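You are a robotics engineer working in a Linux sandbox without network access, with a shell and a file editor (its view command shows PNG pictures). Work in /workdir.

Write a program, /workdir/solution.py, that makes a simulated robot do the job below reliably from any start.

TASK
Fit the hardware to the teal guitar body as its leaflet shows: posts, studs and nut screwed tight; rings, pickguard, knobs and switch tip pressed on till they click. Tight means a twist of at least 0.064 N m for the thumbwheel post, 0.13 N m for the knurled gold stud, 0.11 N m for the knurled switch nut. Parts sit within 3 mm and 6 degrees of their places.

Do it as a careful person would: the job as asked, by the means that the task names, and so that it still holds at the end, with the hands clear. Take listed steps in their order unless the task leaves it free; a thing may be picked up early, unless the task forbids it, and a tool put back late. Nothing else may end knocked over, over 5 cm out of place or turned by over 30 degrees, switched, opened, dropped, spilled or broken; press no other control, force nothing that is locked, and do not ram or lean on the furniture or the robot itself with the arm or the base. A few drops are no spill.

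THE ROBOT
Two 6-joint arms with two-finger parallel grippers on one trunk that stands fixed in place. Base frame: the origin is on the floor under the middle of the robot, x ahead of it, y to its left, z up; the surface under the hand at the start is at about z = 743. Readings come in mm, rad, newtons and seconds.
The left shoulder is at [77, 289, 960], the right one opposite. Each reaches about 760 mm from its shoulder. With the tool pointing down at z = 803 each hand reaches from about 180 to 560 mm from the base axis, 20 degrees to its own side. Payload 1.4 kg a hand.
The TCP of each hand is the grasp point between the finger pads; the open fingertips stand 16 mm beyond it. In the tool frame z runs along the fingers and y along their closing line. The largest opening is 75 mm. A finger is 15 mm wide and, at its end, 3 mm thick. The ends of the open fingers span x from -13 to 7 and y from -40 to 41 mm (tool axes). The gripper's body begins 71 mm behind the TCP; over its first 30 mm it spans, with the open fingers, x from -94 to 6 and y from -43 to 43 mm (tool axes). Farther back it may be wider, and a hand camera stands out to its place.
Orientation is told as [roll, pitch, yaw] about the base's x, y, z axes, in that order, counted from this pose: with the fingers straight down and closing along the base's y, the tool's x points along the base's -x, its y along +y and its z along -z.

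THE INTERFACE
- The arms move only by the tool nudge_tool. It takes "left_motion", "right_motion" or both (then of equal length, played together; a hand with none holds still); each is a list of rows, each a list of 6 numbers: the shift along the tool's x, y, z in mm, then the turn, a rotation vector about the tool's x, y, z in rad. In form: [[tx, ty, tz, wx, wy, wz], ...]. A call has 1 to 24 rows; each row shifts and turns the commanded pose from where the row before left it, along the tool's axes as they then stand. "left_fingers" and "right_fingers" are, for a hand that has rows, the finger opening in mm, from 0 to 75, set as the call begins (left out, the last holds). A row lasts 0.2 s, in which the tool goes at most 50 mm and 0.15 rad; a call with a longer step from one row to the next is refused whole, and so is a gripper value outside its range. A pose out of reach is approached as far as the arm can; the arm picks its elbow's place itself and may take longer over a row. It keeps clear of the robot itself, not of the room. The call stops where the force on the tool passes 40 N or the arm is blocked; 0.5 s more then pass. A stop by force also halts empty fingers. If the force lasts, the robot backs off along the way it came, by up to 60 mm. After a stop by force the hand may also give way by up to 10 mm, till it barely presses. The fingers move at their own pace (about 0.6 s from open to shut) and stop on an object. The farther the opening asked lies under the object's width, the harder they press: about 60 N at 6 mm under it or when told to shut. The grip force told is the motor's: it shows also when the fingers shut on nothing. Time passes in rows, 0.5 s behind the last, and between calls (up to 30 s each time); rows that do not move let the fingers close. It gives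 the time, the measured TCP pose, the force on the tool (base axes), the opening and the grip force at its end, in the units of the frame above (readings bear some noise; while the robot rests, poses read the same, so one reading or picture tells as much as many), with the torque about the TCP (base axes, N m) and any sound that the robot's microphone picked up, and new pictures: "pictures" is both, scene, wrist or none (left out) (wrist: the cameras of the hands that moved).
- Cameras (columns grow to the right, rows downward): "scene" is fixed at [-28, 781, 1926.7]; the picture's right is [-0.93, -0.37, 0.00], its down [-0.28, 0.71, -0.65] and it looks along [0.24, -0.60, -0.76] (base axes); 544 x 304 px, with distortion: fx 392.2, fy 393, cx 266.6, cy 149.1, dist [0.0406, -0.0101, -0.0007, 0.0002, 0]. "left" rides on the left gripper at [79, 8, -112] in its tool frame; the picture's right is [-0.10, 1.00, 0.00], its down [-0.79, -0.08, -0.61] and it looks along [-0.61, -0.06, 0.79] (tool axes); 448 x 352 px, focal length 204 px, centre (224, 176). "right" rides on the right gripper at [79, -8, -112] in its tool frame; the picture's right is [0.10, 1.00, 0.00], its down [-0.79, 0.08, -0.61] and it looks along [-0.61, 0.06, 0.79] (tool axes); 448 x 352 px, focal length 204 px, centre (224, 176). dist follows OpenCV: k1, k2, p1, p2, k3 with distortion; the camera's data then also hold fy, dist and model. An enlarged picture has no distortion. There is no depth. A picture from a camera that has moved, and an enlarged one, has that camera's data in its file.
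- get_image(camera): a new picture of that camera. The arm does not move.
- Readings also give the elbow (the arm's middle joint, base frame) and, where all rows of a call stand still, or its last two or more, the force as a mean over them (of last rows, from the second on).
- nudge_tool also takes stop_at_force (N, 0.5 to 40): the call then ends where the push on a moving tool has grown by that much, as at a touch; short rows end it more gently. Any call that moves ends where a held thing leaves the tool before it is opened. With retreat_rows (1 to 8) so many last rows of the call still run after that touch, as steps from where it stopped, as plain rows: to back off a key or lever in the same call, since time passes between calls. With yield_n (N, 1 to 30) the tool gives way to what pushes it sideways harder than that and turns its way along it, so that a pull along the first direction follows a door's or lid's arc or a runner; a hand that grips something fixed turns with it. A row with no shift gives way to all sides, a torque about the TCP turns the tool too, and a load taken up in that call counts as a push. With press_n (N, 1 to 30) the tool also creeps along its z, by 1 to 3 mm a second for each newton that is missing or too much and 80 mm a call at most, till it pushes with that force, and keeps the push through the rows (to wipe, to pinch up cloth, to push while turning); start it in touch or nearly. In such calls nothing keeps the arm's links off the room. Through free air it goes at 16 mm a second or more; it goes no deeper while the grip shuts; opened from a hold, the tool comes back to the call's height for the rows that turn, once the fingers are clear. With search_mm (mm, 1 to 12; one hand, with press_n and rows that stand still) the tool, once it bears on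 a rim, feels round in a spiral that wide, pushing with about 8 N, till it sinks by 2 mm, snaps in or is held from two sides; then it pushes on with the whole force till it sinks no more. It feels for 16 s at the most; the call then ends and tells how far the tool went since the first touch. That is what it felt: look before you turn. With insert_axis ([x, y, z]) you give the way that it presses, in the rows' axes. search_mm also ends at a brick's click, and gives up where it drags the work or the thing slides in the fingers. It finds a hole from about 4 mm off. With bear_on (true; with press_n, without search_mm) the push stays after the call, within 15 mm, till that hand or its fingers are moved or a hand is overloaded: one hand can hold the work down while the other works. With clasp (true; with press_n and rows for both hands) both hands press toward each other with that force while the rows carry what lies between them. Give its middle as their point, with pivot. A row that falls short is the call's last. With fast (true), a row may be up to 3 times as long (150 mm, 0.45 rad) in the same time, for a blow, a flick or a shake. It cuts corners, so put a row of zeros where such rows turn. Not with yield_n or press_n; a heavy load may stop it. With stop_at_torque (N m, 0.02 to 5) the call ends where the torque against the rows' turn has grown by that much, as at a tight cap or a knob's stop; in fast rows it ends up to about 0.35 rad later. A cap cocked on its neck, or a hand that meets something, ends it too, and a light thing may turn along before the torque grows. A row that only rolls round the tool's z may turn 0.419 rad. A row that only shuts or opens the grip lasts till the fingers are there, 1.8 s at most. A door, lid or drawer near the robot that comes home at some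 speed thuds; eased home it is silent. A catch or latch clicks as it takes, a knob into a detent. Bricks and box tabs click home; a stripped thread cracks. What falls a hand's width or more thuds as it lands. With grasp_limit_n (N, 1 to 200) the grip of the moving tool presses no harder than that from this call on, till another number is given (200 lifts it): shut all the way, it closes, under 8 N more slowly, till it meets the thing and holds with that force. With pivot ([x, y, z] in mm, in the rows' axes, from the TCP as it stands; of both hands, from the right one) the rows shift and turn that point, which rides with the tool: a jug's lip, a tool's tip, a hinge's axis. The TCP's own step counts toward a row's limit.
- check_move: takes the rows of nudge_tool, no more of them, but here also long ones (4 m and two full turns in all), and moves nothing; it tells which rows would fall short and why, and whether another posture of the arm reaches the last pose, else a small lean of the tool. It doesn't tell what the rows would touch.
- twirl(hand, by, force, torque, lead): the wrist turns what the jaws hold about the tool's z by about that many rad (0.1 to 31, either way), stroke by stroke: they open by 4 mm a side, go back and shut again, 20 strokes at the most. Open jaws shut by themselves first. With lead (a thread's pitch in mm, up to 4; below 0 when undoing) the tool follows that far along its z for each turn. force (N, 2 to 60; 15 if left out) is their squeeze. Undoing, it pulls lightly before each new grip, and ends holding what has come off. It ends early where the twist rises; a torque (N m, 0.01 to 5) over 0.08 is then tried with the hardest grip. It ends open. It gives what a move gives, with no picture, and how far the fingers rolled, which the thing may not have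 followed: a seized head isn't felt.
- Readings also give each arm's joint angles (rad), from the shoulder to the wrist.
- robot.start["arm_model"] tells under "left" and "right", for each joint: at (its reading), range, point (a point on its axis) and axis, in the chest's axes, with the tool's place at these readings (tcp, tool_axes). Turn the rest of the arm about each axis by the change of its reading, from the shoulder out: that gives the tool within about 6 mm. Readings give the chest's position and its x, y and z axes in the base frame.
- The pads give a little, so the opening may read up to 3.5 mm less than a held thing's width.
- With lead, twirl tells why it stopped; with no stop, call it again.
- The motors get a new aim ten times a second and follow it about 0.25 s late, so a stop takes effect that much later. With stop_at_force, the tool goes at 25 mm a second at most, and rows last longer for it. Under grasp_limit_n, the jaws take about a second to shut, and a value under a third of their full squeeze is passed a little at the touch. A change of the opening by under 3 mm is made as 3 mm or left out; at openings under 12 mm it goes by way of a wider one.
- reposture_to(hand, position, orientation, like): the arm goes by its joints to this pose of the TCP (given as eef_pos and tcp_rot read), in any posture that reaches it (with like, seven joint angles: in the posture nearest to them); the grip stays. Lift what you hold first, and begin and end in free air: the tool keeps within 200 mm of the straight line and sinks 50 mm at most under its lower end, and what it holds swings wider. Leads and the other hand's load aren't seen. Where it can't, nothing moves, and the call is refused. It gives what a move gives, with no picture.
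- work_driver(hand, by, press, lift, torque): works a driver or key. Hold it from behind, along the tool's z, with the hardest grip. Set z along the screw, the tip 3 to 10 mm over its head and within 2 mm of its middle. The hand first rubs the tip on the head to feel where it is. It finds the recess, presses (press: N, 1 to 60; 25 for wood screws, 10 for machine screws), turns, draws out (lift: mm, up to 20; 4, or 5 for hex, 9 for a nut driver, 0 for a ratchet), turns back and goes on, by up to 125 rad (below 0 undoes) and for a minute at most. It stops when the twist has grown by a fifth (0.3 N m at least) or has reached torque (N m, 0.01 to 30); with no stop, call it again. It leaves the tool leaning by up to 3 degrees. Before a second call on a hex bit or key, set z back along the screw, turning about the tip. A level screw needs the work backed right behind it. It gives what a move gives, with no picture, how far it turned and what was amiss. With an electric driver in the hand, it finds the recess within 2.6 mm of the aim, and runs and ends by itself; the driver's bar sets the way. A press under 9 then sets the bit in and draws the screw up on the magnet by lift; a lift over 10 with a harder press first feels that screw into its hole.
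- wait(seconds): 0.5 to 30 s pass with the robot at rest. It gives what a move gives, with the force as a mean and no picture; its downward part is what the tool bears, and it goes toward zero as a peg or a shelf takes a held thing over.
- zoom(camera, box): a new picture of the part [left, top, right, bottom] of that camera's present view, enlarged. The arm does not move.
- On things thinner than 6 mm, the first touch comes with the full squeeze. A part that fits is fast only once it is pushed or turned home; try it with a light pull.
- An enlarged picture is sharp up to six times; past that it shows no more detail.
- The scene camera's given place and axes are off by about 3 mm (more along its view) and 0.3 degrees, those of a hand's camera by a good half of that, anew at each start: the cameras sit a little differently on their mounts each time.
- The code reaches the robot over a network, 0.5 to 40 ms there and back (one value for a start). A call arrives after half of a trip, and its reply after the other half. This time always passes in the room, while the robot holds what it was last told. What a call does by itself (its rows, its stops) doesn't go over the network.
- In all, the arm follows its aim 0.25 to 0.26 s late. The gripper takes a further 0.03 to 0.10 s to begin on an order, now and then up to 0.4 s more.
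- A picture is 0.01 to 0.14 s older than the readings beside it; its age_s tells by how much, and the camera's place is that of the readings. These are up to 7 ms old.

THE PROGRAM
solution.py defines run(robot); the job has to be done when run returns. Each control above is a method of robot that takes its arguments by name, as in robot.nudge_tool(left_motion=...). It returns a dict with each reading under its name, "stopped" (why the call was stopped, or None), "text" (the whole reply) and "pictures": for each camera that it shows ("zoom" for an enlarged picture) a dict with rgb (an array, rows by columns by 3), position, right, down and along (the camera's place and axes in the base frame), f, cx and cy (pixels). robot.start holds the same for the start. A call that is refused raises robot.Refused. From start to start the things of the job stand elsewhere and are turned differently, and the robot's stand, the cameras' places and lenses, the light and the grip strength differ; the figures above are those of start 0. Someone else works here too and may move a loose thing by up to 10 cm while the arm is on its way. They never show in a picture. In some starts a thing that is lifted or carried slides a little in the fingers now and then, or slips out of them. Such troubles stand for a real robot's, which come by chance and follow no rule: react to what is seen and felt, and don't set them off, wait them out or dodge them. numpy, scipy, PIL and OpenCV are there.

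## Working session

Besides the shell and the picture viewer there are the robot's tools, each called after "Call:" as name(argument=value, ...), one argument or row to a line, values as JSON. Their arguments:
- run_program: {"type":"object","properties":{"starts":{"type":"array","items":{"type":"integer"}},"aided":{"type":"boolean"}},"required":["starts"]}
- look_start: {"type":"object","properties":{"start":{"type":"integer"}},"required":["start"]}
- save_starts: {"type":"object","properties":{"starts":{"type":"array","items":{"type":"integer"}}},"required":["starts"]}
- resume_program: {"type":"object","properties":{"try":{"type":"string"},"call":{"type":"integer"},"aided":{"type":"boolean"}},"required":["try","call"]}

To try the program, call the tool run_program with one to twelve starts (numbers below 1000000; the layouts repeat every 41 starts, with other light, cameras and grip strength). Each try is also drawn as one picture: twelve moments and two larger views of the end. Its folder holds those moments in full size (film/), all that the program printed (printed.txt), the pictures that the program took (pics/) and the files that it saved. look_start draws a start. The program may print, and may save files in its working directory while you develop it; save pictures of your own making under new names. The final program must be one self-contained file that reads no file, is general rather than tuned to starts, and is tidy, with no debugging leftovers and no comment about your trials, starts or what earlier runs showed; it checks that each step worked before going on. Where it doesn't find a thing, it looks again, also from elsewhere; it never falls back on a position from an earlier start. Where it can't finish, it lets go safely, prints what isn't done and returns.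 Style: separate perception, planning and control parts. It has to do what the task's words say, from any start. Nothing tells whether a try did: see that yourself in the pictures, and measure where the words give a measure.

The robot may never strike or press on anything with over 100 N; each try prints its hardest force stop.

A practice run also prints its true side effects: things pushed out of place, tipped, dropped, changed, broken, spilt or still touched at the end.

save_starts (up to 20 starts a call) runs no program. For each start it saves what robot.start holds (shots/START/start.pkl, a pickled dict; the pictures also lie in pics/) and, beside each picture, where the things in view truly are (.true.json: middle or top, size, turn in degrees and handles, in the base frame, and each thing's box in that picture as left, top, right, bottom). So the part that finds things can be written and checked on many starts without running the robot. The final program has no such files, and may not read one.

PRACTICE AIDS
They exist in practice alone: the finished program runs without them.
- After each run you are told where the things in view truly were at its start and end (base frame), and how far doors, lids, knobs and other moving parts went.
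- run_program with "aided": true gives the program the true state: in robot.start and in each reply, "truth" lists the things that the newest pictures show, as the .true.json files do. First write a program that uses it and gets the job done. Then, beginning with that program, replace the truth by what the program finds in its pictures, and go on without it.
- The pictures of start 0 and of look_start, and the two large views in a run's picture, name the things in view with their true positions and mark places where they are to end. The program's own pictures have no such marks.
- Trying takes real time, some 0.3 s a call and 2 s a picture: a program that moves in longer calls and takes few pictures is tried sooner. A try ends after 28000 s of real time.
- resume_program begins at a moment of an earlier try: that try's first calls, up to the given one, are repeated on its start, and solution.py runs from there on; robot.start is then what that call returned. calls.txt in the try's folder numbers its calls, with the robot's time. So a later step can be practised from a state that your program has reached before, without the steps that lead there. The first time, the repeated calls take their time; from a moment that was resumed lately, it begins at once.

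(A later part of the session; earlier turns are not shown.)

```bash
cd /workdir && cat src/37_parts* src/40_bench*
```

```text
# =====================================================================================================
# PERCEPTION 3: finding the parts
# =====================================================================================================

# For each colour, its range in redness, blueness and brightness (logarithms, against the table's green).
COLOUR_RANGES = np.array([
    [(-0.08, 0.08), (-0.14, 0.09), (-1.5, 0.6)], [(0.20, 0.37), (-0.17, 0.07), (-0.3, 2)],
    [(0.33, 0.53), (-2.0, -0.42), (-1.3, 2)], [(0.54, 2.0), (-2.0, -0.35), (-1.3, 2)],
    [(0.15, 0.34), (0.04, 0.30), (-4, -0.45)], [(0.15, 0.33), (0.05, 0.30), (-0.1, 2)],
    [(-3, -0.12), (0.10, 2), (-2, 2)]], np.float32)
COLOUR_BLUR = np.array([0.05, 0.08, 0.25], np.float32)


class Palette:
    """Tells colours apart in one picture, whose cast and exposure it takes from the green table."""

    def __init__(self, picture):
        shades = self.shades(picture.pyramid[2].reshape(-1, 3))
        green = (np.abs(shades[:, :2] + [0.2, 0.24]) < [0.11, 0.15]).all(1)
        usual = np.array([-0.18, -0.23, np.log(125)], np.float32)
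        self.green = np.median(shades[green], axis=0) if green.mean() > 0.06 else usual

    @staticmethod
    def shades(rgb):
        return np.concatenate([chroma(rgb), np.log(np.float32(rgb[..., 1:2]) + 8)], -1)

    def __call__(self, rgb):
        """How well each pixel goes with each colour, from 0 to 1."""
        shades = (self.shades(rgb) - self.green)[..., None, :]
        beyond = (shades - np.clip(shades, COLOUR_RANGES[..., 0], COLOUR_RANGES[..., 1])) / COLOUR_BLUR
        likeness = np.exp(-(beyond ** 2).sum(-1))
        likeness[..., CREAM] = np.maximum(likeness[..., CREAM], 0.8 * (rgb[..., :2].min(-1) > 235))
        return likeness


class Find:
    """A part as seen in a picture; form tells how well its edges agree, merit how well both edges and colours do."""

    def __init__(self, kind, sighting, picture, palette, screens=()):
        self.kind, self.pose, self.support = kind, sighting.pose, sighting.support
        self.middle = apply(self.pose, kind.shape.middle)
        spots, colours = kind.shape.patches_from(self.pose, picture.eye, [*screens, *picture.hand])
        shown = picture.shows(spots)
        share = sighting.seen / max(kind.shape.outline_from(self.pose, picture.eye)[2].sum(), 1)
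        self.hue = 0.6
        if shown.sum() > 2:
            likeness = palette(sample(picture.smooth, picture.project(spots[shown])))
            self.hue = likeness[np.arange(len(likeness)), colours[shown]].mean()
        self.form = self.support * min(0.5 + share / 1.6, 1)
        self.merit = self.form * (0.55 + 0.45 * min(self.hue / 0.8, 1))
        self.evidence = sighting.evidence(picture.eye)


def resting(kind, place, yaw=0.0, tipped=0.0):
    """The pose of a part that rests on a level surface, its middle over a place on it."""
    pose = turn(Z * yaw) @ turn(Y * tipped)
    return shift(place - np.r_[apply(pose, kind.shape.middle)[:2], apply(pose, kind.shape.corners)[:, 2].min()]) @ pose


def locate(kind, guesses, picture, palette, reach, loose, screens=(), tries=1):
    """The best fit of a part from guesses that may be off by reach (mm) across the view."""
    shape = kind.shape
    middle = apply(guesses[0], shape.middle)
    if picture.depth(middle) < 40:
        return Find(kind, Sighting(guesses[0]), picture, palette)
    grain = 0.35 + shape.radius / 55
    coarse, fine = (picture.toward(middle, shape.radius + reach + 4, per_px) for per_px in (grain, grain / 2))
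    field, colours = EdgeField(coarse, 1), palette(coarse.rgb)
    slid = sorted((field.slide(shape, guess, screens, reach, colours) for guess in guesses), key=lambda s: -s[0])
    finds = []
    for _, guess in slid[:tries]:
        sighting = fit(shape, guess, [fine], screens, loose, (6, 3, 2))
        if picture.f / picture.depth(middle) > 2.5 / grain:
            sharp = fit(shape, sighting.pose, [picture], screens, loose, (4, 3), anchor=guess)
            sighting.pose = sharp.pose
        finds.append(Find(kind, sighting, picture, palette, screens))
    return max(finds, key=lambda find: find.merit)


def variations(kind, pose, yaws=(), leans=()):
    """A pose, and others turned about the vertical or leaning all ways."""
    middle = apply(pose, kind.shape.middle)
    turns = [Z * yaw * sign for yaw in yaws for sign in (-1, 1) if kind.folds or lean(pose) > 0.2]
    turns += [np.r_[way, 0] for angle in leans for way in circle(angle, sides=8)]
    return [pose] + [turn_about(middle, vector) @ pose for vector in turns]


def clearly_better(find, other):
    return find.evidence > other.evidence + 0.12 * abs(other.evidence) + 2


def at_rest(find, picture, level, screens, tipped):
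    """The best fit, in the direction of a find, of the same part resting on a level, tipped by an angle."""
    kind = find.kind
    rise = apply(resting(kind, 0 * Z, 0, tipped), kind.shape.middle)[2]
    place = picture.on_level(picture.project(find.middle), level + rise) - Z * rise
    count = 2 if kind.folds and tipped else 20 if 0 < tipped < 3 else 1
    yaws = np.arctan2(-find.pose[0, 1], find.pose[1, 1]) + np.arange(count) * 2 * np.pi / count
    guesses = [resting(kind, place, yaw, tipped) for yaw in yaws]
    return locate(kind, guesses, picture, Palette(picture), 10, (3, 0.1 if tipped else (0.015, 0.015, 0.1)), screens, 2)


def best_attitude(find, picture, level, screens):
    """A part is taken to rest on the level, and much as it was found, unless the picture clearly tells otherwise."""
    angles = sorted([0, *find.kind.lying], key=lambda tipped: abs(tipped - lean(find.pose)))
    usual, *others = [at_rest(find, picture, level, screens, tipped) for tipped in angles]
    say('  attitude', [(round(lean(r.pose), 1), round(r.support, 2), round(max(r.evidence, -999))) for r in (find, usual, *others)])  #D
    for rival in (max(others, key=lambda each: each.evidence, default=usual), find):
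        usual = rival if clearly_better(rival, usual) else usual
    return usual


def stencil(kind, pose, per_px):
    """A part's shadow from above as a filter that answers 1 to its colour within and none around."""
    size = 2 * int((kind.shape.radius + 8) / per_px) + 1
    mask = np.zeros((size, size), np.uint8)
    for solid in kind.shape.solids:
        corners = apply(pose, solid.corners)[:, :2] * [1, -1] / per_px + size // 2
        cv2.fillConvexPoly(mask, cv2.convexHull(np.int32(corners.round())), 1)
    rim = cv2.dilate(mask, None, iterations=3) - cv2.dilate(mask, None)
    return np.float32(mask / mask.sum() - 0.7 * rim / rim.sum())


def likely_places(kind, view, paint, allowed, level, tipped):
    """Poses at which the view from above has a patch of paint with a part's outline."""
    per_px = (view.eye[2] - level) / view.f
    steps = 1 if not (kind.folds or tipped) else 12 if not kind.folds else 32
    yaws = (np.arange(steps) * 2 * np.pi / steps)[:steps // (kind.folds or 1)]
    scores = np.array([cv2.filter2D(paint, -1, stencil(kind, resting(kind, 0 * Z, yaw, tipped), per_px)) for yaw in yaws])
    best, poses = np.float32(scores.max(0) * allowed), []
    rise = apply(resting(kind, 0 * Z, 0, tipped), kind.shape.middle)[2] * 1.2
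    while len(poses) < 6:
        _, score, _, (column, row) = cv2.minMaxLoc(best)
        if score < 0.27:
            break
        place = view.on_level([column + 0.5, row + 0.5], level + rise) - Z * rise
        poses.append(resting(kind, place, yaws[scores[:, row, column].argmax()], tipped))
        cv2.circle(best, (column, row), int(0.75 * kind.shape.radius / per_px + 3), 0, -1)
    return poses


def search(kinds, picture, level, wanted, screens=(), toppled=False):
    """All that looks like one of these parts on a level; wanted tells for places on it whether to look there."""
    palette = Palette(picture)
    corners = picture.on_level([(0, 0), (1, 0), (0, 1), (1, 1)] * picture.size, level)
    corners = np.clip(corners, [100, -900, level], [950, 900, level])
    view = picture.from_above((corners.min(0) + corners.max(0)) / 2, np.ptp(corners, axis=0)[:2] / 2 + 10, 2.0)
    colours = palette(view.rgb)
    allowed = view.filled & wanted(view.on_level(np.dstack(np.meshgrid(*map(np.arange, view.size))), level))
    strange = (1 - colours[..., [GREEN, TEAL]].max(-1)) * view.without(screens)
    finds = []
    for kind in kinds:
        paint = np.float32(np.maximum(colours[..., kind.colours].max(-1), 0.8 * toppled * strange) * view.filled)
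        for tipped in [0, *kind.lying] if toppled else [0]:
            for pose in likely_places(kind, view, paint, allowed, level, tipped):
                guesses = variations(kind, pose, (0.06, 0.12, 0.2) if kind.folds else (0.25, 0.5, np.pi / 2, np.pi),
                                     (0.3, 0.6) if toppled and not tipped else ())
                if kind is PICKGUARD:
                    guesses += [shift(unit(picture.eye - origin(pose)) * 15) @ guess for guess in guesses]
                finds.append(locate(kind, guesses, picture, palette, 5 + kind.shape.radius / 6,
                                    ((6, 6, 2), 0.2 if toppled else (0.015, 0.015, 0.2)), screens, 1 + toppled))
    return [find for find in finds if find.merit > 0.45]
# =====================================================================================================
# PERCEPTION 4: what lies where on the bench, and how high things stand there
# =====================================================================================================

CELL, GRID_CORNER, GRID_SIZE = 2.0, np.array([-60.0, -860.0]), np.array([500, 880])
GRID = GRID_CORNER + CELL * np.dstack(np.meshgrid(*map(np.arange, GRID_SIZE), indexing="ij"))
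RACK_HEIGHT, CLUTTER_HEIGHT, TALL = 13.5, 28.0, 600.0
RACK_GAP, RACK_BASE = oblong(50, 90), 6.0     # between the rack's ribs
STAND_SLOPE = 2.0     # the leaflets' stands, behind the body and to its left, lean back
MAT = oblong(470, 340, x=-38)
TRUNK = (GRID[..., 0] < TRUNK_FRONT) & (np.abs(GRID[..., 1]) < TRUNK_SIDE)


def cells(points):
    index = np.clip(np.rint((points[..., :2] - GRID_CORNER) / CELL), 0, GRID_SIZE - 1).astype(np.int32)
    return index[..., 0], index[..., 1]


def disc(radius):
    return cv2.getStructuringElement(cv2.MORPH_ELLIPSE, (2 * round(radius / CELL) + 1,) * 2)


def laid_on(pose, outline):
    return apply(pose, np.c_[outline, np.zeros(len(outline))])


def footprint(outline):
    return cv2.fillPoly(np.zeros(GRID_SIZE, np.uint8), [np.stack(cells(outline)[::-1], 1)], 1) > 0


def grown(mask, radius):
    return cv2.distanceTransform(np.uint8(~mask), cv2.DIST_L2, 5) * CELL <= radius


def shrunk(mask, radius):
    return ~grown(~mask, radius)


def squared_off(mask):
    """Each patch filled out to its least rectangle, since a part that lies against a thing hides some of it."""
    outlines = cv2.findContours(np.uint8(mask), cv2.RETR_EXTERNAL, cv2.CHAIN_APPROX_SIMPLE)[0]
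    filled = np.uint8(mask)
    for outline in outlines:
        cv2.fillConvexPoly(filled, np.int32(cv2.boxPoints(cv2.minAreaRect(outline)).round()), 1)
    return filled > 0


class Relief:
    """Heights on the grid."""

    def __init__(self, heights, solids=()):
        heights = np.float32(heights).copy()
        for solid in solids:
            corners = np.stack(cells(solid.corners)[::-1], 1)
            low, high = corners.min(0), corners.max(0) + 1
            window = heights[low[1]:high[1], low[0]:high[0]]
            top = cv2.fillConvexPoly(np.zeros_like(window), cv2.convexHull(corners - low), solid.corners[:, 2].max())
            np.maximum(window, top, out=window)
        self.maps = {0: heights}

    def widened(self, margin):
        if margin not in self.maps:
            self.maps[margin] = cv2.dilate(self.maps[0], disc(margin))
        return self.maps[margin]

    def clearance(self, points, margin):
        """How high a set of points is over everything within a margin of them."""
        return (points[..., 2] - self.widened(margin)[cells(points)]).min(-1)


class Part:
    """One piece of hardware. It has no pose while it is not known where it is, and a seat once it is fitted."""

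    def __init__(self, kind, pose=None):
        self.kind, self.pose, self.seat = kind, pose, None
        self.fast = False    # clicked on or in its thread: not to be pulled at
        self.misses = []     # the grasps that have failed on it as it lies
        self.snags = []      # the directions in which it would not slide

    @property
    def middle(self):
        return apply(self.pose, self.kind.shape.middle)

    @property
    def leeway(self):
        """How far (mm) it may seem to be from its seat; one that is fast can only seem so."""
        return 4.0 if self.fast else 2.7

    @property
    def corners(self):
        return apply(self.pose, self.kind.shape.corners)

    @property
    def solids(self):
        return [] if self.pose is None else self.kind.shape.placed(self.pose)


def overlap(a, b):
    """Whether two parts or finds cannot both be where they seem to be."""
    small, large = sorted((a, b), key=lambda thing: thing.kind.shape.radius)
    if large.kind is RING and small.kind.shape.radius < 25:
        return False
    outline = cv2.convexHull(np.float32(apply(large.pose, large.kind.shape.corners)[:, :2]))[:, 0]
    return inside(outline, small.middle) > -2


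def assign(parts, finds, least):
    """Give parts the poses of the finds that suit them best, taken all together."""
    places = []
    for find in sorted(finds, key=lambda f: -f.merit - 0.003 * f.kind.shape.radius):
        place = next((place for place in places if overlap(place[0], find)), None)
        if place is None:
            places.append([find])
        elif find.kind.shape.radius > 0.6 * place[0].kind.shape.radius:
            place.append(find)
    options = [[[find for find in place if find.kind is part.kind] for place in places] for part in parts]
    scores = np.array([[sum(w * find.merit for w, find in zip((1, 0.1), fitting)) for fitting in row] for row in options])
    for row, column in zip(*linear_sum_assignment(np.maximum(scores.reshape(len(parts), -1), least), maximize=True)):
        if scores[row, column] > least:
            parts[row].pose = options[row][column][0].pose
            say('  assigned', parts[row].kind.name, scores[row, column], parts[row].middle, lean(parts[row].pose))  #D


class Bench:
    """All that is known of the workplace."""

    def __init__(self, body):
        self.body, self.table = body, body[2, 3] - BODY_HEIGHT
        self.parts = [Part(kind) for kind, _ in STEPS]
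        self.doubts = []    # kinds, and places where they were thought to be and then not seen
        self.green = np.zeros(GRID_SIZE, bool)
        self.ground = np.full(GRID_SIZE, self.table + CLUTTER_HEIGHT)
        self.remodel()

    @property
    def missing(self):
        return [part for part in self.parts if part.pose is None]

    def solids(self, without=None):
        return [solid for part in self.parts if part is not without for solid in part.solids]

    def around(self, part, place, radius=70):
        """The solids near a place, other than a part's own."""
        solids = self.solids(part) + BODY.placed(self.body) + [BODY_SLAB.moved(self.body)]
        return [solid for solid in solids if length(solid.middle - place) < radius + solid.radius]

    def beside(self, part):
        """The solids near a part that rise above its foot."""
        foot = part.corners[:, 2].min()
        return [s for s in self.around(part, part.middle, part.kind.shape.radius + 12) if s.corners[:, 2].max() > foot + 2.5]

    def body_top(self):
        return footprint(laid_on(self.body, body_rim()))

    def level_at(self, place):
        """The height of the body's top or, beside it, of the table."""
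        x, y, _ = apply(inverse(self.body), place)
        return self.body[2, 3] if inside(BODY_RIM, (x, y)) > 0 else self.table

    def move_body(self, pose):
        """Correct the body's pose, and with it that of all that is on the body."""
        for part in self.parts:
            if part.pose is not None and self.level_at(part.middle) > self.table:
                part.pose = pose @ inverse(self.body) @ part.pose
        self.body = pose

    def set_seat(self, part, seat):
        part.seat, part.pose = seat, part.pose if seat is None else self.body @ seat
        self.remodel()

    def remodel(self):
        """A fitted part that is fast is a landmark on the body; one with some play only hides what is behind it."""
        self.guitar = Shape().add(BODY, np.eye(4))
        for part in self.parts:
            if part.seat is not None and part.fast:
                self.guitar.add(part.kind.shape, part.seat)
            elif part.seat is not None:
                self.guitar.solids += part.kind.shape.placed(part.seat)

    def take_stock(self, pictures, least=0.5, on_body=False):
        """Look for the missing parts: first standing as they should, then lying any way."""
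        top = self.body_top()
        areas = [(self.table, ~top & (GRID[..., 0] > 150) & (GRID[..., 0] < 830))] + [(self.body[2, 3], top)] * on_body
        finds = []
        for toppled, enough in ((False, 0.72), (True, least)):
            kinds = list(dict.fromkeys(part.kind for part in self.missing))
            if not kinds:
                return
            for picture, (level, area) in product(pictures, areas):
                for find in search(kinds, picture, level, lambda points, area=area: area[cells(points)], self.solids(), toppled):
                    find.merit -= 0.08 * sum(kind is find.kind and length(place - find.middle) < 15 for kind, place in self.doubts)
                    finds.append(find)
            assign(self.missing, [find for find in finds if self.is_news(find)], enough)

    def is_news(self, find):
        """Whether a find is more than another view of a part that is known."""
        for part in self.parts:
            if part.pose is not None and (overlap(find, part) or (part.seat is not None and length(find.middle - part.middle) < 20)):
                size = find.kind.shape.radius / part.kind.shape.radius
                if find.merit < 0.63 or not (size > 2 or (size < 0.5 and find.middle[2] > part.middle[2] + 4)):
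                    return False
        return True

    def chart(self, pictures):
        """Work out the heights of everything but the guitar and its parts, from where the table is not bare."""
        points, covered = np.dstack([GRID, np.full(GRID_SIZE, self.table)]), np.zeros(GRID_SIZE, bool)
        for picture in pictures:
            pixels = np.clip(picture.project(points), -1e4, 1e4) / 4
            seen = picture.shows(points) & (sample(picture.clear, pixels) > 0.5)
            green = sample(np.float32(Palette(picture)(picture.pyramid[2])[..., GREEN]), pixels) > 0.3
            self.green |= seen & green
            covered |= seen & ~green & (sample(picture.clear_of(self.solids()), pixels) > 0.5)
        mat = footprint(laid_on(self.body, MAT))
        bare = grown(shrunk(self.green, 4), 4) | mat
        tall = grown(shrunk(~bare, 48), 64) & ~bare
        near, far = cells(np.array([[150, 0], [340, 0]]))[0]
        table_begins = near + (~tall[near:far]).argmax(0)
        before_table = (np.arange(GRID_SIZE[0])[:, None] < table_begins) & (~tall[near:far]).any(0)
        things = grown(shrunk(covered & ~bare & ~tall, 3), 3)
        things |= squared_off(things) & ~bare
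        _, labels, boxes, _ = cv2.connectedComponentsWithStats(np.uint8(grown(things, 10)))
        heights = np.where(boxes[:, 2:4].max(1) * CELL > 160, RACK_HEIGHT, CLUTTER_HEIGHT)[labels]
        set_back = GRID[..., 0] - np.maximum.accumulate(np.where(tall, -TALL, GRID[..., 0]))
        leaning = np.where(GRID[..., 1] > self.body[1, 3] - 250, np.minimum(CLUTTER_HEIGHT + STAND_SLOPE * set_back, TALL), TALL)
        self.ground = self.table + np.select([before_table, tall, things], [0, leaning, heights], 0)

    def rack_gap(self, part):
        """Where the rack is taken to have no ribs: under the pickguard's middle, or round a part that lies on its base."""
        if part.kind is PICKGUARD:
            return footprint(laid_on(part.pose, RACK_GAP))
        on_base = abs(part.corners[:, 2].min() - self.table - RACK_BASE) < 3
        return footprint(part.middle[:2] + circle(part.kind.shape.radius + 40)) & on_base

    def relief(self, without=None):
        heights = self.ground.copy()
        if without is not None:
            gap = self.rack_gap(without) & (heights <= self.table + RACK_HEIGHT)
            heights[gap] = np.minimum(heights[gap], self.table + RACK_BASE)
        heights[self.body_top()] = self.body[2, 3]
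        heights[TRUNK] = TRUNK_TOP
        return Relief(heights, BODY.placed(self.body) + self.solids(without))

    def free_spots(self, part):
        """Places, some way apart, on the table or the body's top where a part can be put down with room round it."""
        heights = self.relief(part).widened(0)
        top = self.body_top() & ~footprint(laid_on(self.body, oblong(330, 96, x=5)))
        flat = (self.green & (heights < self.table + 0.5)) | (shrunk(top, 4) & (heights < self.body[2, 3] + 0.5))
        room = cv2.distanceTransform(np.uint8(flat), cv2.DIST_L2, 5) * CELL - part.kind.shape.radius
        room = np.where((GRID[..., 0] < 620) & (np.abs(GRID[..., 1]) < 620), np.minimum(room, 30), 0)
        spots = []
        while room.max() > 6:
            cell = np.unravel_index(room.argmax(), room.shape)
            spots.append(np.r_[GRID[cell], heights[cell]])
            cv2.circle(room, (int(cell[1]), int(cell[0])), int(55 / CELL), 0, -1)
        return spots
```

```bash
cd /workdir && cat src/70_survey* src/90_job*
```

```text
# =====================================================================================================
# CONTROL 2: moving about the bench, and looking it over
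# =====================================================================================================

class Robot:
    """Both arms and the bench. One arm works at a time, while the other is parked."""

    def __init__(self, robot):
        self.arms = self.left, self.right = [Arm(robot, side) for side in ("left", "right")]
        self.bench = None

    def travel(self, arm, goal, opening=None):
        for other in self.arms:
            if other is not arm:
                self.park(other)
        self.move(arm, goal, opening)

    def park(self, arm):
        beside_body = -310 if self.bench is None else np.clip(self.bench.body[1, 3] - 260, -480, -310)
        pose = hand_pose([270, 450 if arm is self.left else beside_body, 980])
        if length(origin(arm.tool) - origin(pose)) > 30:
            self.move(arm, pose)

    def move(self, arm, goal, opening=None):
        if arm.adrift:
            arm.synchronise()
        relief = Relief(np.full(GRID_SIZE, BODY_LEVEL)) if self.bench is None else self.bench.relief(arm.held)
        load = np.zeros((0, 3)) if arm.held is None else apply(arm.grip, arm.held.kind.shape.corners)
        widest = max(arm.opening, opening or 0)
        arm.follow(route(arm, goal, relief, load, widest, 30 if arm.held is None else 22), opening, rest=2)
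        arm.synchronise()


class Surveyor:
    """Finds the body, the errors of the arms and the parts."""

    CALIBRATION_VIEWS = [(0, 0, 290, 0, 0.1), (40, 40, 190, -1.4, 0), (-40, -50, 190, -0.7, 0.4),
                         (-40, 40, 180, 0, -0.2), (30, -30, 250, 0.7, 0.4), (0, 30, 190, 1.4, 0)]

    def __init__(self, robot):
        self.robot = robot
        self.views = {arm: [] for arm in robot.arms}

    def note_view(self, arm, sighting, picture):
        self.views[arm].append((arm.links, inverse(sighting.pose) @ picture.camera))
        body, errors = fit_arms(self.views)
        for each in errors:
            each.errors = errors[each]
        return body

    def first_sight(self):
        for arm, eye in ((self.robot.right, (250, -170, 1110)), (self.robot.left, (250, 60, 1110)),
                         (self.robot.right, (350, -220, 1130))):
            self.robot.travel(arm, viewpoint(arm, np.array(eye), 0, 0.05))
            picture = arm.picture()
            sighting = find_body(picture)
            if sighting.support > 0.55:
                return self.note_view(arm, sighting, picture)
        raise Trouble("the guitar body is not to be seen")

    def calibrate(self):
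        for arm in self.robot.arms:
            arm.mount = fit_mount(arm.picture_of(apply(arm.tool, fingers_shape(75).edges[:, :3]), 6), arm.mount, arm.opening)
        body = self.first_sight()
        for arm, along in ((self.robot.right, -20), (self.robot.left, -130)):
            for x, y, distance, roll, tilt in self.CALIBRATION_VIEWS:
                middle = apply(body, [along + x, y, 0])
                yaw = np.arctan2(*(middle - arm.base)[1::-1]) + roll
                eye = apply(hand_pose(middle, yaw, tilt), distance * VIEWING_LINE)
                self.robot.travel(arm, viewpoint(arm, eye, yaw, tilt))
                picture = arm.picture((VIEW[0] / 2, 0), 1.3)
                sighting = match_body(body, picture, 40)
                if sighting.support < 0.55:
                    sighting = find_body(picture)
                say(arm.side, 'cal', sighting.support, origin(sighting.pose) - origin(body))  #D
                if sighting.support > 0.55:
                    body = self.note_view(arm, sighting, picture)
            if len(self.views[arm]) < 3:
                raise Trouble(f"the {arm.side} camera does not see the body")
        self.robot.bench = Bench(body)

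    def overview(self, relief=None):
        """Pictures of the table on both sides of the body."""
        robot, bench = self.robot, self.robot.bench
        x, y = bench.body[:2, 3]
        pictures = []
        for arm, *eye, yaw, tilt in [(robot.left, x, y + 230, 1.5, 0.1), (robot.left, x - 20, y + 420, 0, 0.25),
                                     (robot.left, x, y + 600, -1.5, 0.1), (robot.left, 200, y + 420, 0, 0),
                                     (robot.right, x, y - 130, -1.5, 0.1), (robot.right, x - 20, y - 300, 0, 0.25),
                                     (robot.right, 200, y - 300, 0, 0)]:
            robot.travel(arm, viewpoint(arm, np.r_[eye, bench.table + 350], yaw, tilt, relief), 75)
            pictures.append(arm.panorama())
            keep('survey', pictures[-1], G=bench.body, side=arm.side)  #D
        return pictures

    def look_over(self):
        pictures = self.overview()
        self.robot.bench.take_stock(pictures)
        self.robot.bench.chart(pictures)

    def face(self, place, distance, roll=0.0):
        """Bring the nearer camera to where it has a place well in view; return its arm."""
        arm = nearest_of(self.robot.arms, place)
        self.robot.travel(arm, facing(arm, place, distance, roll, self.robot.bench.relief()), 75)
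        return arm

    def look_at_body(self):
        bench = self.robot.bench
        picture = self.face(apply(bench.body, -30 * X), 330).picture()
        sighting = match_body(bench.body, picture, 40)
        if sighting.support < 0.45:
            sighting = find_body(picture)
        say('body again', sighting.support, six(inverse(bench.body) @ sighting.pose))  #D
        if sighting.support > 0.45:
            bench.move_body(upright(sighting.pose))

    def check_on(self, part):
        """See whether a part is still where it was; if it is not, look for it."""
        if part.pose is not None:
            with suppress(Trouble):
                return sight_part(self.face(part.middle, 230), self.robot.bench, part, 18, least=0.55)
            self.robot.bench.doubts.append((part.kind, part.middle))
        self.look_for(part)

    def look_for(self, part):
        """Find a part again: first round the place where it was, from several sides, then all over the bench."""
        bench, pictures = self.robot.bench, []
        place, part.pose = None if part.pose is None else np.r_[part.middle[:2], bench.table], None
        for distance, roll, least in () if place is None else ((330, 0, 0.7), (400, 1.3, 0.65), (400, -1.3, 0.6)):
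            with suppress(Trouble):
                pictures.append(self.face(place, distance, roll).panorama())
                keep('again', pictures[-1], G=bench.body)  #D
                bench.take_stock(pictures, least, on_body=True)
            if part.pose is not None:
                return
        pictures += self.overview(bench.relief())
        for each in bench.parts:
            if each.seat is None and not each.fast:
                each.pose = None
        bench.take_stock(pictures, on_body=True)
        bench.chart(pictures)
        if part.pose is None:
            raise Trouble(f"a {part.kind.name} is nowhere to be seen")
# =====================================================================================================
# THE JOB: the leaflet's steps, each checked and, if need be, tried again
# =====================================================================================================

ATTEMPTS = 10
MISHAPS = Trouble, ValueError, cv2.error    # a fit to a poor picture may also break down in its arithmetic


def lies_on(upper, lower):
    """Whether a loose part rests on another."""
    if upper is lower or upper.pose is None or upper.seat is not None or upper.fast or upper.middle[2] < lower.middle[2] - 2:
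        return False
    outlines = [cv2.convexHull(np.float32(part.corners[:, :2])) for part in (upper, lower)]
    return cv2.intersectConvexConvex(*outlines)[0] > 25 and (lean(upper.pose) > lean(lower.pose) + 0.1
                                                             or upper.middle[2] > lower.middle[2] + 2)


class Fitter:
    def __init__(self, robot):
        self.robot = Robot(robot)
        self.surveyor = Surveyor(self.robot)
        self.done, self.in_hand = 0, None

    @property
    def bench(self):
        return self.robot.bench

    def work(self):
        self.surveyor.calibrate()
        self.surveyor.look_over()
        for kind, seat in STEPS:
            self.do_step(kind, seat)
            self.done += 1

    def do_step(self, kind, seat):
        if kind is STUD and not self.clamped:    # both studs go in before one is turned, to keep the tailpiece in place
            self.persist(self.set_in, STUD, dict(STEPS)[STUD])
        height = self.persist(self.fit_part, kind, seat)
        if kind is STUD and height > 0.6:
            self.bed_tailpiece()

    def persist(self, action, kind, seat):
        """Do something with a part of a kind and a seat; after trouble, look again and try anew."""
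        failures = {part: 0 for part in self.bench.parts if part.kind is kind and part.seat is None}
        for attempt in range(ATTEMPTS):
            part = min(failures, key=lambda each: self.reluctance(each, seat) + 1000 * (failures[each] // 3))
            try:
                if attempt and kind is STUD:
                    self.check_tailpiece()
                return action(part, seat)
            except MISHAPS as trouble:
                print(f"Trying again: {trouble}.")
                say('TROUBLE', trouble, [(f.name, f.lineno) for f in __import__('traceback').extract_tb(trouble.__traceback__)][1:])  #D
                failures[part] += 1
                self.recover()
        raise Trouble(f"a {kind.name} could not be fitted")

    def distance(self, part, seat):
        return length((part.middle - origin(self.bench.body @ seat))[:2])

    def reluctance(self, part, seat):
        """Of parts that are alike, the one that is in the seat already comes first, then one that lies free and near."""
        if part.pose is None:
            return 900
        for kind, other in STEPS:
            if kind is part.kind and self.distance(part, other) < 12:
                return -np.inf if other is seat else np.inf
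        return self.distance(part, seat) + 400 * any(lies_on(other, part) for other in self.bench.parts)

    def in_seat(self, part, seat, highest):
        """Whether a part is on its seat's axis, upright, and not higher over it than it may be."""
        offset, kind = inverse(self.bench.body @ seat) @ part.pose, part.kind
        askew = abs(wrap(heading(offset), 2 * np.pi / kind.folds)) * kind.shape.radius if kind.folds else 0
        return length(offset[:2, 3]) + askew < part.leeway and -5 < offset[2, 3] < highest and lean(offset) < 0.1

    def set_in(self, part, seat):
        """Put a part into its seat, unless it is there already; one that clicks is pressed home."""
        kind, self.in_hand = part.kind, part
        if part.pose is None:
            self.surveyor.look_for(part)
        for roll in (0, 1.2, -1.2) if self.distance(part, seat) < 20 else ():
            Hand(self.robot, self.surveyor.face(part.middle, 230, roll), part).look(seat, 4)
            if self.in_seat(part, seat, kind.caught):
                break
        part.fast = part.fast and self.distance(part, seat) < 8
        if not part.fast and (kind.clicks or not self.in_seat(part, seat, kind.caught)):
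            hand = self.fetch(part, seat)
            turned = hand.bring(seat)
            try:
                hand.insert(turned)
            finally:
                part.fast = kind.clicks and hand.arm.clicked
            hand.let_go()
            hand.look(turned, 3)
        if not self.in_seat(part, seat, kind.caught if kind.torque else part.leeway):
            raise Trouble(f"the {kind.name} is not in its seat")

    def tighten(self, part, seat):
        """A stud that still stands high is first turned with the fingers over the tailpiece, where they have more room."""
        self.in_hand, part.fast = part, True
        for rise in (5, 0) if part.kind is STUD and not self.in_seat(part, seat, 4.5) else (0,):
            sweep = best_sweep(self.robot.arms, rise, self.bench, part, seat)
            hand = Hand(self.robot, sweep.arm, part)
            say('sweep', sweep.arm.side, rise, sweep.tilt, sweep.ahead, sweep.first - sweep.last)  #D
            hand.screw(seat, sweep)
        hand.look(seat, 3)
        if not self.in_seat(part, seat, part.leeway):
            raise Trouble(f"the {part.kind.name} is not screwed home")

    def fit_part(self, part, seat):
        """Put a part into its seat and make it fast; tell how high over the seat it seems to be."""
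        self.set_in(part, seat)
        if part.kind is STUD:
            self.check_tailpiece()
        if part.kind.torque:
            self.tighten(part, seat)
        height = (inverse(self.bench.body @ seat) @ part.pose)[2, 3]
        self.bench.set_seat(part, seat)
        return height

    @property
    def clamped(self):
        return any(part.kind is STUD and part.fast for part in self.bench.parts)

    def reopen(self, kind):
        """Take the fitted parts of a kind as not yet done; tell their seats."""
        fitted = {part: part.seat for part in self.bench.parts if part.kind is kind and part.seat is not None}
        for part in fitted:
            self.bench.set_seat(part, None)
        return list(fitted.values())

    def check_tailpiece(self):
        """Till a stud clamps it, the tailpiece lies on two low bushings and is easily knocked off them."""
        if not self.clamped:
            self.reopen(TAILPIECE)
            self.persist(self.fit_part, TAILPIECE, dict(STEPS)[TAILPIECE])

    def bed_tailpiece(self):
        """A stud that is tight too high clamps the tailpiece on top of its bushings: ease the studs and jog it down."""
        seats = self.reopen(STUD)
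        for seat in seats:
            self.persist(self.slacken, STUD, seat)
        self.persist(self.jog, TAILPIECE, *self.reopen(TAILPIECE))
        for seat in seats:
            self.persist(self.fit_part, STUD, seat)

    def slacken(self, part, seat):
        self.in_hand, sweep = part, best_sweep(self.robot.arms, 0, self.bench, part, seat)
        Hand(self.robot, sweep.arm, part).slacken(seat, sweep)

    def jog(self, part, seat):
        move = self.approach(part, seat)
        if move is not None:
            hand = Hand(self.robot, move.arm, part)
            hand.seize(move.grasp, move.width)
            turned = seat @ turn(Z * np.pi * round(heading(hand.look(seat, 3)) / np.pi))
            hand.rub(turned, part.kind.entries[0])
            hand.press(turned, 7)
            hand.let_go()
        self.bench.set_seat(part, seat)

    def fetch(self, part, seat):
        """Get a part into a hand that can fit it or, with no seat given, only out of the way."""
        for other in self.bench.parts:
            if seat is not None and lies_on(other, part):
                self.fetch(other, None)
        for _ in range(7):
            move = self.approach(part, seat)
            if move is None:
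                self.draw_nearer(part)
                continue
            hand = Hand(self.robot, move.arm, part)
            hand.take(move.grasp, move.width)
            if not move.last:
                hand.put_down(move.target)
            if move.last or seat is None:
                return hand
        raise Trouble(f"the {part.kind.name} does not get to its place")

    def draw_nearer(self, part):
        before = part.middle
        way = Hand(self.robot, nearest_of(self.robot.arms, before), part).draw_nearer()
        self.surveyor.look_for(part)
        part.snags = part.snags + [unit(way)] if length((part.middle - before)[:2]) < 2 else []

    def approach(self, part, seat):
        """Plan a part's next move and go there, till what is seen from close by bears the plan out."""
        self.in_hand, before = part, None
        for _ in range(3):
            move = next_move(self.bench, self.robot.arms, part, None if seat is None else self.bench.body @ seat)
            if move is None or (before is not None and move.like(before)):
                break
            Hand(self.robot, move.arm, part).approach(move.grasp, move.width)
            before = move
        return move

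    def free_hands(self):
        """Put down or let go of whatever is held, and lift the hands clear."""
        for arm in self.robot.arms:
            hand = arm.held and Hand(self.robot, arm, arm.held)
            if hand and not hand.part.fast and not arm.empty:
                with suppress(Trouble):
                    arm.relax(3)
                    hand.lift(35)
                    hand.put_down(spare_place(self.bench, arm))
            with suppress(Trouble):
                if arm.held:
                    hand.let_go()
                elif arm.tool[2, 3] < BODY_LEVEL + 60:
                    arm.relax(3, opening=arm.opening + 8)
                    arm.glide(within_reach(arm, arm.tool, 40), 8)

    def recover(self):
        self.free_hands()
        with suppress(*MISHAPS):
            self.surveyor.look_at_body()
            self.surveyor.check_on(self.in_hand)

    def stand_clear(self):
        self.free_hands()
        for arm in self.robot.arms:
            with suppress(Trouble):
                self.robot.park(arm)


def run(robot):
    fitter = Fitter(robot)
    try:
        fitter.work()
        print("All the hardware is fitted.")
    except MISHAPS as trouble:
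        print(f"Stopping: {trouble}.")
        print("Not done:", ", ".join(kind.name for kind, _ in STEPS[fitter.done:]))
    finally:
        fitter.stand_clear()
```

```bash
cd /workdir && cat src/30_fitting* && cat dev/d104.py dev/d105.py dev/d106.py dev/steps.py | head -c 9000
```

```text
# =====================================================================================================
# PERCEPTION 1: fitting known shapes to the edges in pictures
# =====================================================================================================

CONTRAST = np.array([[0.25, 0.3, 0.15], [1.1, -1.1, 0.0], [0.4, 0.4, -0.8]], np.float32)


def tones_of(rgb):
    """Logarithmic brightness and hue, in which an edge is as strong in shade as in light."""
    return np.log(rgb + 40) @ CONTRAST.T


def sample(image, pixels):
    """Bilinear look-up at picture coordinates, in which a pixel's middle lies at a half."""
    grid = (np.asarray(pixels, np.float32) - 0.5).reshape(len(pixels), -1, 2)
    values = cv2.remap(image, grid, None, cv2.INTER_LINEAR, borderMode=cv2.BORDER_REPLICATE)
    return values.reshape(pixels.shape[:-1] + image.shape[2:])


class Picture:
    """A picture with its camera; the camera's x is the picture's right, its y down and its z the view."""

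    def __init__(self, rgb, f, centre, camera, hand=()):
        self.rgb, self.f, self.centre, self.camera, self.hand = rgb, f, np.asarray(centre, float), camera, list(hand)
        self.size = np.array(rgb.shape[1::-1])
        self.eye = origin(camera)

    @cached_property
    def smooth(self):
        return cv2.GaussianBlur(self.rgb.astype(np.float32), (0, 0), 0.7)

    @cached_property
    def tones(self):
        return tones_of(self.smooth)

    @cached_property
    def pyramid(self):
        return [cv2.resize(self.rgb, None, fx=0.5 ** k, fy=0.5 ** k, interpolation=cv2.INTER_AREA) for k in range(4)]

    @cached_property
    def clear(self):
        return self.clear_of(self.hand)

    def without(self, solids, reduction=1):
        """Where the solids are not."""
        mask = np.ones(self.size[::-1] // reduction, np.float32)
        for solid in solids:
            if self.depth(solid.middle) > 0:
                corners = np.int32(np.clip(self.project(solid.corners) / reduction, -3e3, 3e3))
                cv2.fillConvexPoly(mask, cv2.convexHull(corners), 0)
        return mask

    def clear_of(self, solids):
        """Where the solids are surely not, at a quarter of the size."""
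        return cv2.erode(self.without(solids, 4), None, iterations=1 + int(self.f / 200))

    def depth(self, points):
        return (points - self.eye) @ self.camera[:3, 2]

    def project(self, points):
        local = (points - self.eye) @ self.camera[:3, :3]
        return self.centre + self.f * local[..., :2] / np.maximum(local[..., 2:], 1e-3)

    def rays(self, pixels):
        flat = (np.asarray(pixels, float) - self.centre) / self.f
        return flat @ self.camera[:3, :2].T + self.camera[:3, 2]

    def on_level(self, pixels, z):
        rays = self.rays(pixels)
        return self.eye + rays * (z - self.eye[2]) / np.minimum(rays[..., 2:], -1e-3)

    def shows(self, points, margin=3):
        pixels = self.project(points)
        return ((pixels > margin) & (pixels < self.size - margin)).all(-1)

    def restaged(self, camera, middle, half, per_px):
        """What a camera in the same place, turned another way, shows of so many mm round a point."""
        size = 2 * np.int32(np.ones(2) * half / per_px)
        local = apply(inverse(camera), middle)
        view = Picture(np.zeros((*size[::-1], 0)), local[2] / per_px, size / 2 - local[:2] / per_px, camera, self.hand)
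        points = self.eye + view.rays(np.dstack(np.meshgrid(*[np.arange(n) + 0.5 for n in size])))
        pixels = np.clip(self.project(points), -1e4, 1e4)
        level = int(np.clip(np.log2(self.f / max(self.depth(middle), 50) * per_px) + 0.3, 0, 3))
        view.rgb = sample(self.pyramid[level], pixels / 2 ** level)
        view.filled = self.shows(points, 0) & (sample(self.clear, pixels / 4) > 0.5)
        return view

    def from_above(self, middle, half, per_px):
        return self.restaged(shift(self.eye) @ np.diag([1.0, -1, -1, 1]), middle, half, per_px)

    def toward(self, middle, half, per_px):
        camera = turn_about(self.eye, swing(self.camera[:3, 2], middle - self.eye)) @ self.camera
        return self.restaged(camera, middle, half, per_px)

    def across(self, points, tangents):
        """Where edge points lie in the picture, and the directions across the edges there."""
        pixels = self.project(points)
        return pixels, unit(self.project(points + 0.1 * tangents) - pixels) @ [[0, -1], [1, 0]]


def pieced_together(whole, tiles):
    """One picture from enlarged parts of a view, each brought to the exposure of the whole."""
    zoom = tiles[0].f / whole.f
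    low = max((tile.size[1] - tile.centre[1]) / zoom for tile in tiles) + whole.centre[1]
    size = int(whole.size[0] * zoom) // 8 * 8, int(low * zoom) // 8 * 8
    canvas = cv2.resize(whole.rgb, None, fx=zoom, fy=zoom)[:size[1], :size[0]].copy()
    for tile in tiles:
        scale = zoom * whole.f / tile.f
        place = np.c_[scale * np.eye(2), zoom * whole.centre - scale * tile.centre + (scale - 1) / 2]
        under = cv2.warpAffine(canvas, place, tuple(tile.size.tolist()), flags=cv2.WARP_INVERSE_MAP)
        gain = np.median((under[::6, ::6] + 1.0) / (tile.rgb[::6, ::6] + 1.0), axis=(0, 1))
        cv2.warpAffine(np.uint8(np.clip(tile.rgb * gain, 0, 255)), place, size, canvas, borderMode=cv2.BORDER_TRANSPARENT)
    return Picture(canvas, zoom * whole.f, zoom * whole.centre, whole.camera, whole.hand)


class Sighting:
    """A fitted pose, the share of its outline that the pictures confirm, and how much of it was in view (mm)."""

    def __init__(self, pose, matches=None, agreement=None):
        self.pose, self.matches, self.agreement = pose, matches, agreement
        self.support = float(np.average(agreement, weights=matches.span)) if matches else 0.0
        self.seen = float(matches.sizes.sum()) if matches else 0.0

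    def evidence(self, eye):
        """By how many mm the confirmed outline outweighs the rest; edges that the eye sees as one count once."""
        if not self.matches:
            return -np.inf
        sights = self.matches.points - eye
        points = unit(sights) * np.linalg.norm(sights, axis=1).mean()
        spans = self.matches.span / np.linalg.norm(self.matches.slopes, axis=1)
        crowding = np.exp(-cdist(points, points, "sqeuclidean")) @ spans / np.sqrt(np.pi)
        return float((self.agreement - 0.5) @ (spans / np.maximum(crowding, 1)))


def edge_candidates(picture, pixels, normals, brighter, reach):
    """Offsets and strengths of the strongest steps in tone along each normal."""
    steps = np.arange(-reach - 2, reach + 3, dtype=float)
    line = pixels[:, None] + steps[None, :, None] * normals[:, None]
    along = (normals @ [[0, 1], [-1, 0]])[:, None]
    left, middle, right = (sample(picture.smooth, line + k * along) for k in (-1.5, 0, 1.5))
    profile = (left + middle + right) / 3
    tones = tones_of(profile)
    slope = np.linalg.norm((profile[:, 2:] - profile[:, :-2]) @ CONTRAST.T * [2.5, 1, 1], axis=2)
    contrast = np.linalg.norm(tones[:, 3:-1] - tones[:, 1:-3], axis=2)
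    askew = np.linalg.norm(tones_of(right) - tones_of(left), axis=2)[:, 2:-2] / 1.5
    before, here, after = slope[:, :-2], slope[:, 1:-1], slope[:, 2:]
    strength = np.where((here >= before) & (here > after), np.maximum(contrast - askew, 0), 0)
    strength[brighter[:, None] * (tones[:, 3:-1, 0] - tones[:, 1:-3, 0]) < 0] = 0
    offset = steps[2:-2] + np.clip(0.5 * (before - after) / np.minimum(before - 2 * here + after, -1e-6), -0.5, 0.5)
    best = np.argsort(-strength, axis=1)[:, :4]
    return np.take_along_axis(offset, best, 1), np.take_along_axis(strength, best, 1)


class Matches:
    """The visible edge points of a shape, each with the picture edges found near it."""

    def __init__(self, shape, pose, pictures, screens, reach):
        parts = []
        for picture in pictures:
            points, tangents, sizes, brighter = shape.outline_from(pose, picture.eye, [*screens, *picture.hand], picture.shows)
            if len(points):
                pixels, normals = picture.across(points, tangents)
                scale = picture.f / picture.depth(points)
                axes = picture.camera[:3, :3]
                slopes = (normals @ axes[:, :2].T - np.outer(((pixels - picture.centre) * normals).sum(1) / picture.f,
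                                                             axes[:, 2])) * scale[:, None]
                span = np.linalg.norm(picture.project(points + sizes[:, None] * tangents) - pixels, axis=1)
                candidates = edge_candidates(picture, pixels, normals, brighter, reach)
                parts.append((points, slopes, np.minimum(span, 6), sizes, *candidates))
        self.count = sum(len(p[0]) for p in parts)
        if self.count:
            self.points, self.slopes, self.span, self.sizes, self.offsets, strengths = map(np.concatenate, zip(*parts))
            self.trust = strengths ** 3 / (strengths ** 3 + 0.035 ** 3)
            self.appeal = self.trust * np.minimum(strengths, 0.3) ** 0.5

    def choose(self, moved, width):
        """For edge points moved so far across (px): the offsets of their likeliest edges, and how well those fit."""
        near = 1 / (1 + ((self.offsets - moved[:, None]) / width) ** 2) ** 2
        pick = np.arange(self.count), np.argmax(self.appeal * np.sqrt(near), axis=1)
        return self.offsets[pick], (self.trust * near)[pick]


def fit(shape, pose, pictures, screens=(), loose=(5.0, 0.1), reaches=(8, 4, 3), anchor=None, pivot=None):
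    """Refine a pose on the pictures' edges.

    loose tells how far the pose may be off the anchor (itself, unless given): mm and rad, as one figure
    each or per base axis, or else a 6 x 6 information matrix. Turns are about the pivot.
    """
    anchor = pose if anchor is None else anchor
    pivot = shape.middle if pivot is None else pivot
    prior = loose if len(loose) == 6 else np.diag(np.r_[np.ones(3) * loose[0], np.ones(3) * loose[1]] ** -2)
    for reach in reaches:
        matches = Matches(shape, pose, pictures, screens, reach)
        if matches.count < 8:
            return Sighting(pose)
        centre = apply(pose, pivot)
        jacobian = np.c_[matches.slopes, np.cross(matches.points - centre, matches.slopes)]
        astray = np.r_[centre - apply(anchor, pivot), rotvec(pose @ inverse(anchor))]
        step = np.zeros(6)
        for width in np.geomspace(reach, max(1.2, reach / 4), 5):
            offsets, weights = matches.choose(jacobian @ step, width)
            weighted = jacobian.T * weights * matches.span / 3 * (1.2 / width) ** 3
            information = weighted @ jacobian + prior
            step = np.linalg.solve(information, weighted @ offsets - prior @ astray)
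        pose = shift(step[:3]) @ turn_about(centre, step[3:]) @ pose
    return Sighting(pose, matches, matches.choose(jacobian @ step, 2.2)[1])


class EdgeField:
    """How much edge of each direction a picture has near each place, at a reduced scale."""

    def __init__(self, picture, scale):
        self.picture, self.scale = picture, min(scale, 1.0)
        tones = cv2.resize(picture.tones, None, fx=self.scale, fy=self.scale, interpolation=cv2.INTER_AREA)
        gx, gy = (cv2.Scharr(tones, cv2.CV_32F, *d, scale=1 / 16) for d in ((1, 0), (0, 1)))
        xx, xy, yy = (gx * gx).sum(2), (gx * gy).sum(2), (gy * gy).sum(2)
        power = xx + yy
        self.cos = (xx - yy) / (power + 0.07 ** 2)
        self.sin = 2 * xy / (power + 0.07 ** 2)

    def slide(self, shape, pose, screens, reach, colours=None):
        """Slide a shape across the view, by up to reach (mm), to where it matches best: (score, pose)."""
        picture, screens = self.picture, [*screens, *self.picture.hand]
        points, tangents, sizes, _ = shape.outline_from(pose, picture.eye, screens, lambda p: picture.shows(p, -60))
        if len(points) < 8:
            return -1.0, pose
        pick = np.searchsorted(np.cumsum(sizes), np.linspace(0, sizes.sum(), 152)[1:-1])
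        pixels, normals = picture.across(points[pick], tangents[pick])
        per_mm = self.scale * picture.f / np.median(picture.depth(points))
        span = int(reach * per_mm) + 1
        score = (self.gather(self.cos, pixels, normals[:, 0] ** 2 - normals[:, 1] ** 2, span)
                 + self.gather(self.sin, pixels, 2 * normals[:, 0] * normals[:, 1], span)) / len(pick)
        if colours is not None:
            spots, kinds = shape.patches_from(pose, picture.eye, screens)
            for kind in set(kinds):
                chosen = spots[kinds == kind]
                score += 0.4 * self.gather(colours[..., kind], picture.project(chosen), np.ones(len(chosen)), span) / len(spots)
        offsets = (np.arange(-span, span + 1) / span) ** 2
        score -= 0.03 * (offsets[:, None] + offsets[None])
        row, column = np.unravel_index(np.argmax(score), score.shape)
        return float(score[row, column]), shift(picture.camera[:3, :2] @ [column - span, row - span] / per_mm) @ pose

    def gather(self, image, pixels, weights, span):
        pad = 2 * span + 1
        padded = np.pad(image, pad)
        corner = np.clip(np.floor(pixels * self.scale).astype(int) + pad - span, 0, np.array(padded.shape[::-1]) - pad)
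        windows = np.lib.stride_tricks.sliding_window_view(padded, (pad, pad))
        return np.tensordot(weights.astype(np.float32), windows[corner[:, 1], corner[:, 0]], 1)
from d83 import *
def state(run,n):
    k=max(m for m in (int(re.findall(r'state_(\d+)',f)[0]) for f in glob.glob(f'/workdir/runs/{run}/state_*.pkl')) if m<=n)
    F=restore(None,run,k)
    for p in F.bench.parts: p.__dict__.setdefault('snags',[])
    return F,load(f'/workdir/runs/{run}/pics.pkl')
def plan(run,n,i):
    F,P=state(run,n);k,seat=STEPS[i];d=[d for d in P if d['n']<=n and d['tag']=='part' and d['kind']==k.name][-1]
    p=part_for(F.bench,d);p.pose=d['pose'];t=time.time();m=next_move(F.bench,F.robot.arms,p,F.bench.body@seat)
    if m is None: best_drag(F.bench,nearest_of(F.robot.arms,p.middle),p)
    print(round(time.time()-t),'s')
def again(run,n,name,least=.7):
    F,P=state(run,n);d=[d for d in P if d['n']<=n and d['tag']=='again'][-1];b=F.bench
    g=[e for e in P if e['n']<=n and e['tag']=='part' and e['kind']==name][-1]
    p=part_for(b,g);p.pose=None;b.move_body(d['G']);b.take_stock([unpack(d['pic'])],least,True);print(d['n'],None if p.pose is None else (p.middle,lean(p.pose)))
if __name__=='__main__':
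    again('035_start14',1246,'silver humbucker');again('035_start14',1256,'silver humbucker',.6)
    plan('035_start3',1296,10);plan('035_start3',1407,10);plan('035_start17',1654,17);plan('035_start17',1604,17);plan('035_start13',421,3)
from d104 import *; from plot import *
F,P=state('035_start3',1296);b=F.bench
h=b.relief().widened(0)-b.table;im=cv2.applyColorMap(np.uint8(np.clip(h*4,0,255)),2);im[~b.green&(h<.5)]=(80,80,80)
ims=[np.ascontiguousarray(im[::-1,::-1])]
F,P=state('035_start14',1246);b=F.bench;d=[d for d in P if d['n']<=1246 and d['tag']=='again'][-1];p=unpack(d['pic']);k=KINDS['silver humbucker']
part=next(q for q in b.parts if q.kind is k);part.pose=None
import lib;L=[];o=lib.locate
def loc(*a,**kw): L.append(o(*a,**kw));return L[-1]
lib.locate=loc;top=b.body_top()
search([k],p,b.table,lambda q:~top[cells(q)],b.solids(),True)
for f in sorted(L,key=lambda f:-f.form)[:8]: say(f.middle,lean(f.pose),f.support,f.form,f.hue,f.merit)
L=sorted([f for f in L if length(f.middle[:2]-[412,-418])<30],key=lambda f:-f.form)
for f in L[:3]: say('near',f.middle,lean(f.pose),f.support,f.form,f.hue,f.merit);ims.append(draw(p.toward(f.middle,55,.25),[(k.shape,f.pose)]))
cv2.imwrite('/workdir/v/a.png',np.vstack([cv2.resize(ims[0],(1320,750))[150:700],np.hstack((ims[1:]*3)[:3])]))
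from d104 import *; from plot import *
names=set()
for g in glob.glob('/workdir/shots/[0-3]/pics/*.true.json'):
    d=json.load(open(g));names|={t['name'] for t in (d if isinstance(d,list) else d.get('things',d))}
print(names)
ims=[]
for st in (2,3,10,11,12,13,14,15,16,17,18,19):
    F,P=state(f'035_start{st}',135);b=F.bench;g=next(p for p in b.parts if p.kind is PICKGUARD);say(st,six(b.body)[[0,1,5]],six(inverse(b.body)@g.pose))
    if st in(3,10,16):
        p=unpack([d for d in P if d['tag']=='survey'][5]['pic']);u=np.dstack(np.meshgrid(np.arange(-80,160,.25),np.arange(50,-50,-.25)))
        im=sample(p.rgb,p.project(apply(g.pose,np.dstack([u,np.full(u.shape[:2],-8)]))))[...,::-1].copy()
        for x in range(-80,160,20): cv2.putText(im,'|%d'%x,((x+80)*4-2,12),0,.4,(0,0,255))
        for y in range(-40,50,10): cv2.putText(im,'-%d'%y,(0,(50-y)*4+4),0,.4,(0,0,255))
        ims.append(im)
cv2.imwrite('/workdir/v/a.png',np.vstack(ims))
from spy import *
def steps(F,I):
    for i in I:
        kind,seat=STEPS[i];say('=====',i,kind.name)
        try: F.do_step(kind,seat)
        except Trouble as e: say('FAILED',e)
        except SystemError: raise
        except Exception:
            import traceback;say('CRASH',''.join(l for l in traceback.format_exc().splitlines(1) if not l.startswith('    ')));F.free_hands()
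        checkpoint(F,'done %d'%i)
def begin(robot):
    F=Fitter(robot);F.surveyor.calibrate();F.surveyor.look_over();checkpoint(F,'surveyed');say('missing',[p.kind.name for p in F.bench.missing]);return F
ST=int(os.getcwd().split('start')[-1]) if 'start' in os.getcwd() else None
def twist_test(F,i,n=16):
    kind,seat=STEPS[i];part=next(p for p in F.bench.parts if p.seat is not None and np.allclose(p.seat,seat))
    sw=best_sweep(F.robot.arms,F.bench,part,seat);arm=sw.arm;h=Hand(F.robot,arm,part);W=np.diag([0.6, 0.6, 0.8, 20, 20, 15])
    F.robot.travel(arm,sw.pose(sw.first,30),sw.opening+10)
    for rise,loose in ((15,4),(1,1),(0,1)):
        h.look(seat,loose);arm.glide(sw.pose(sw.first,rise),6,opening=sw.opening);arm.settle(sw.pose(sw.first,rise),PAD,W,5)
    arm.play([arm.aim],0)
    def tr():
        arm.picture();return min(truth(kind.name.split()[-1]),key=lambda t:length(np.array(t[0])-part.middle))
    say('TW0',tr(),arm.moment,arm.force)
    for yaw in sw.yaw-np.arange(1,n)*0.025:
        h.stroke(sw,yaw,yaw,rest=0,free=False)
        say('TW',(arm.aim-arm.motors)*1e3,np.degrees(sw.yaw),int(arm.moment[2]*1000),arm.force,tr(),arm.sounds)
    arm.grip=inverse(arm.tool)@part.pose;h.let_go();say('TWend',tr())
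```

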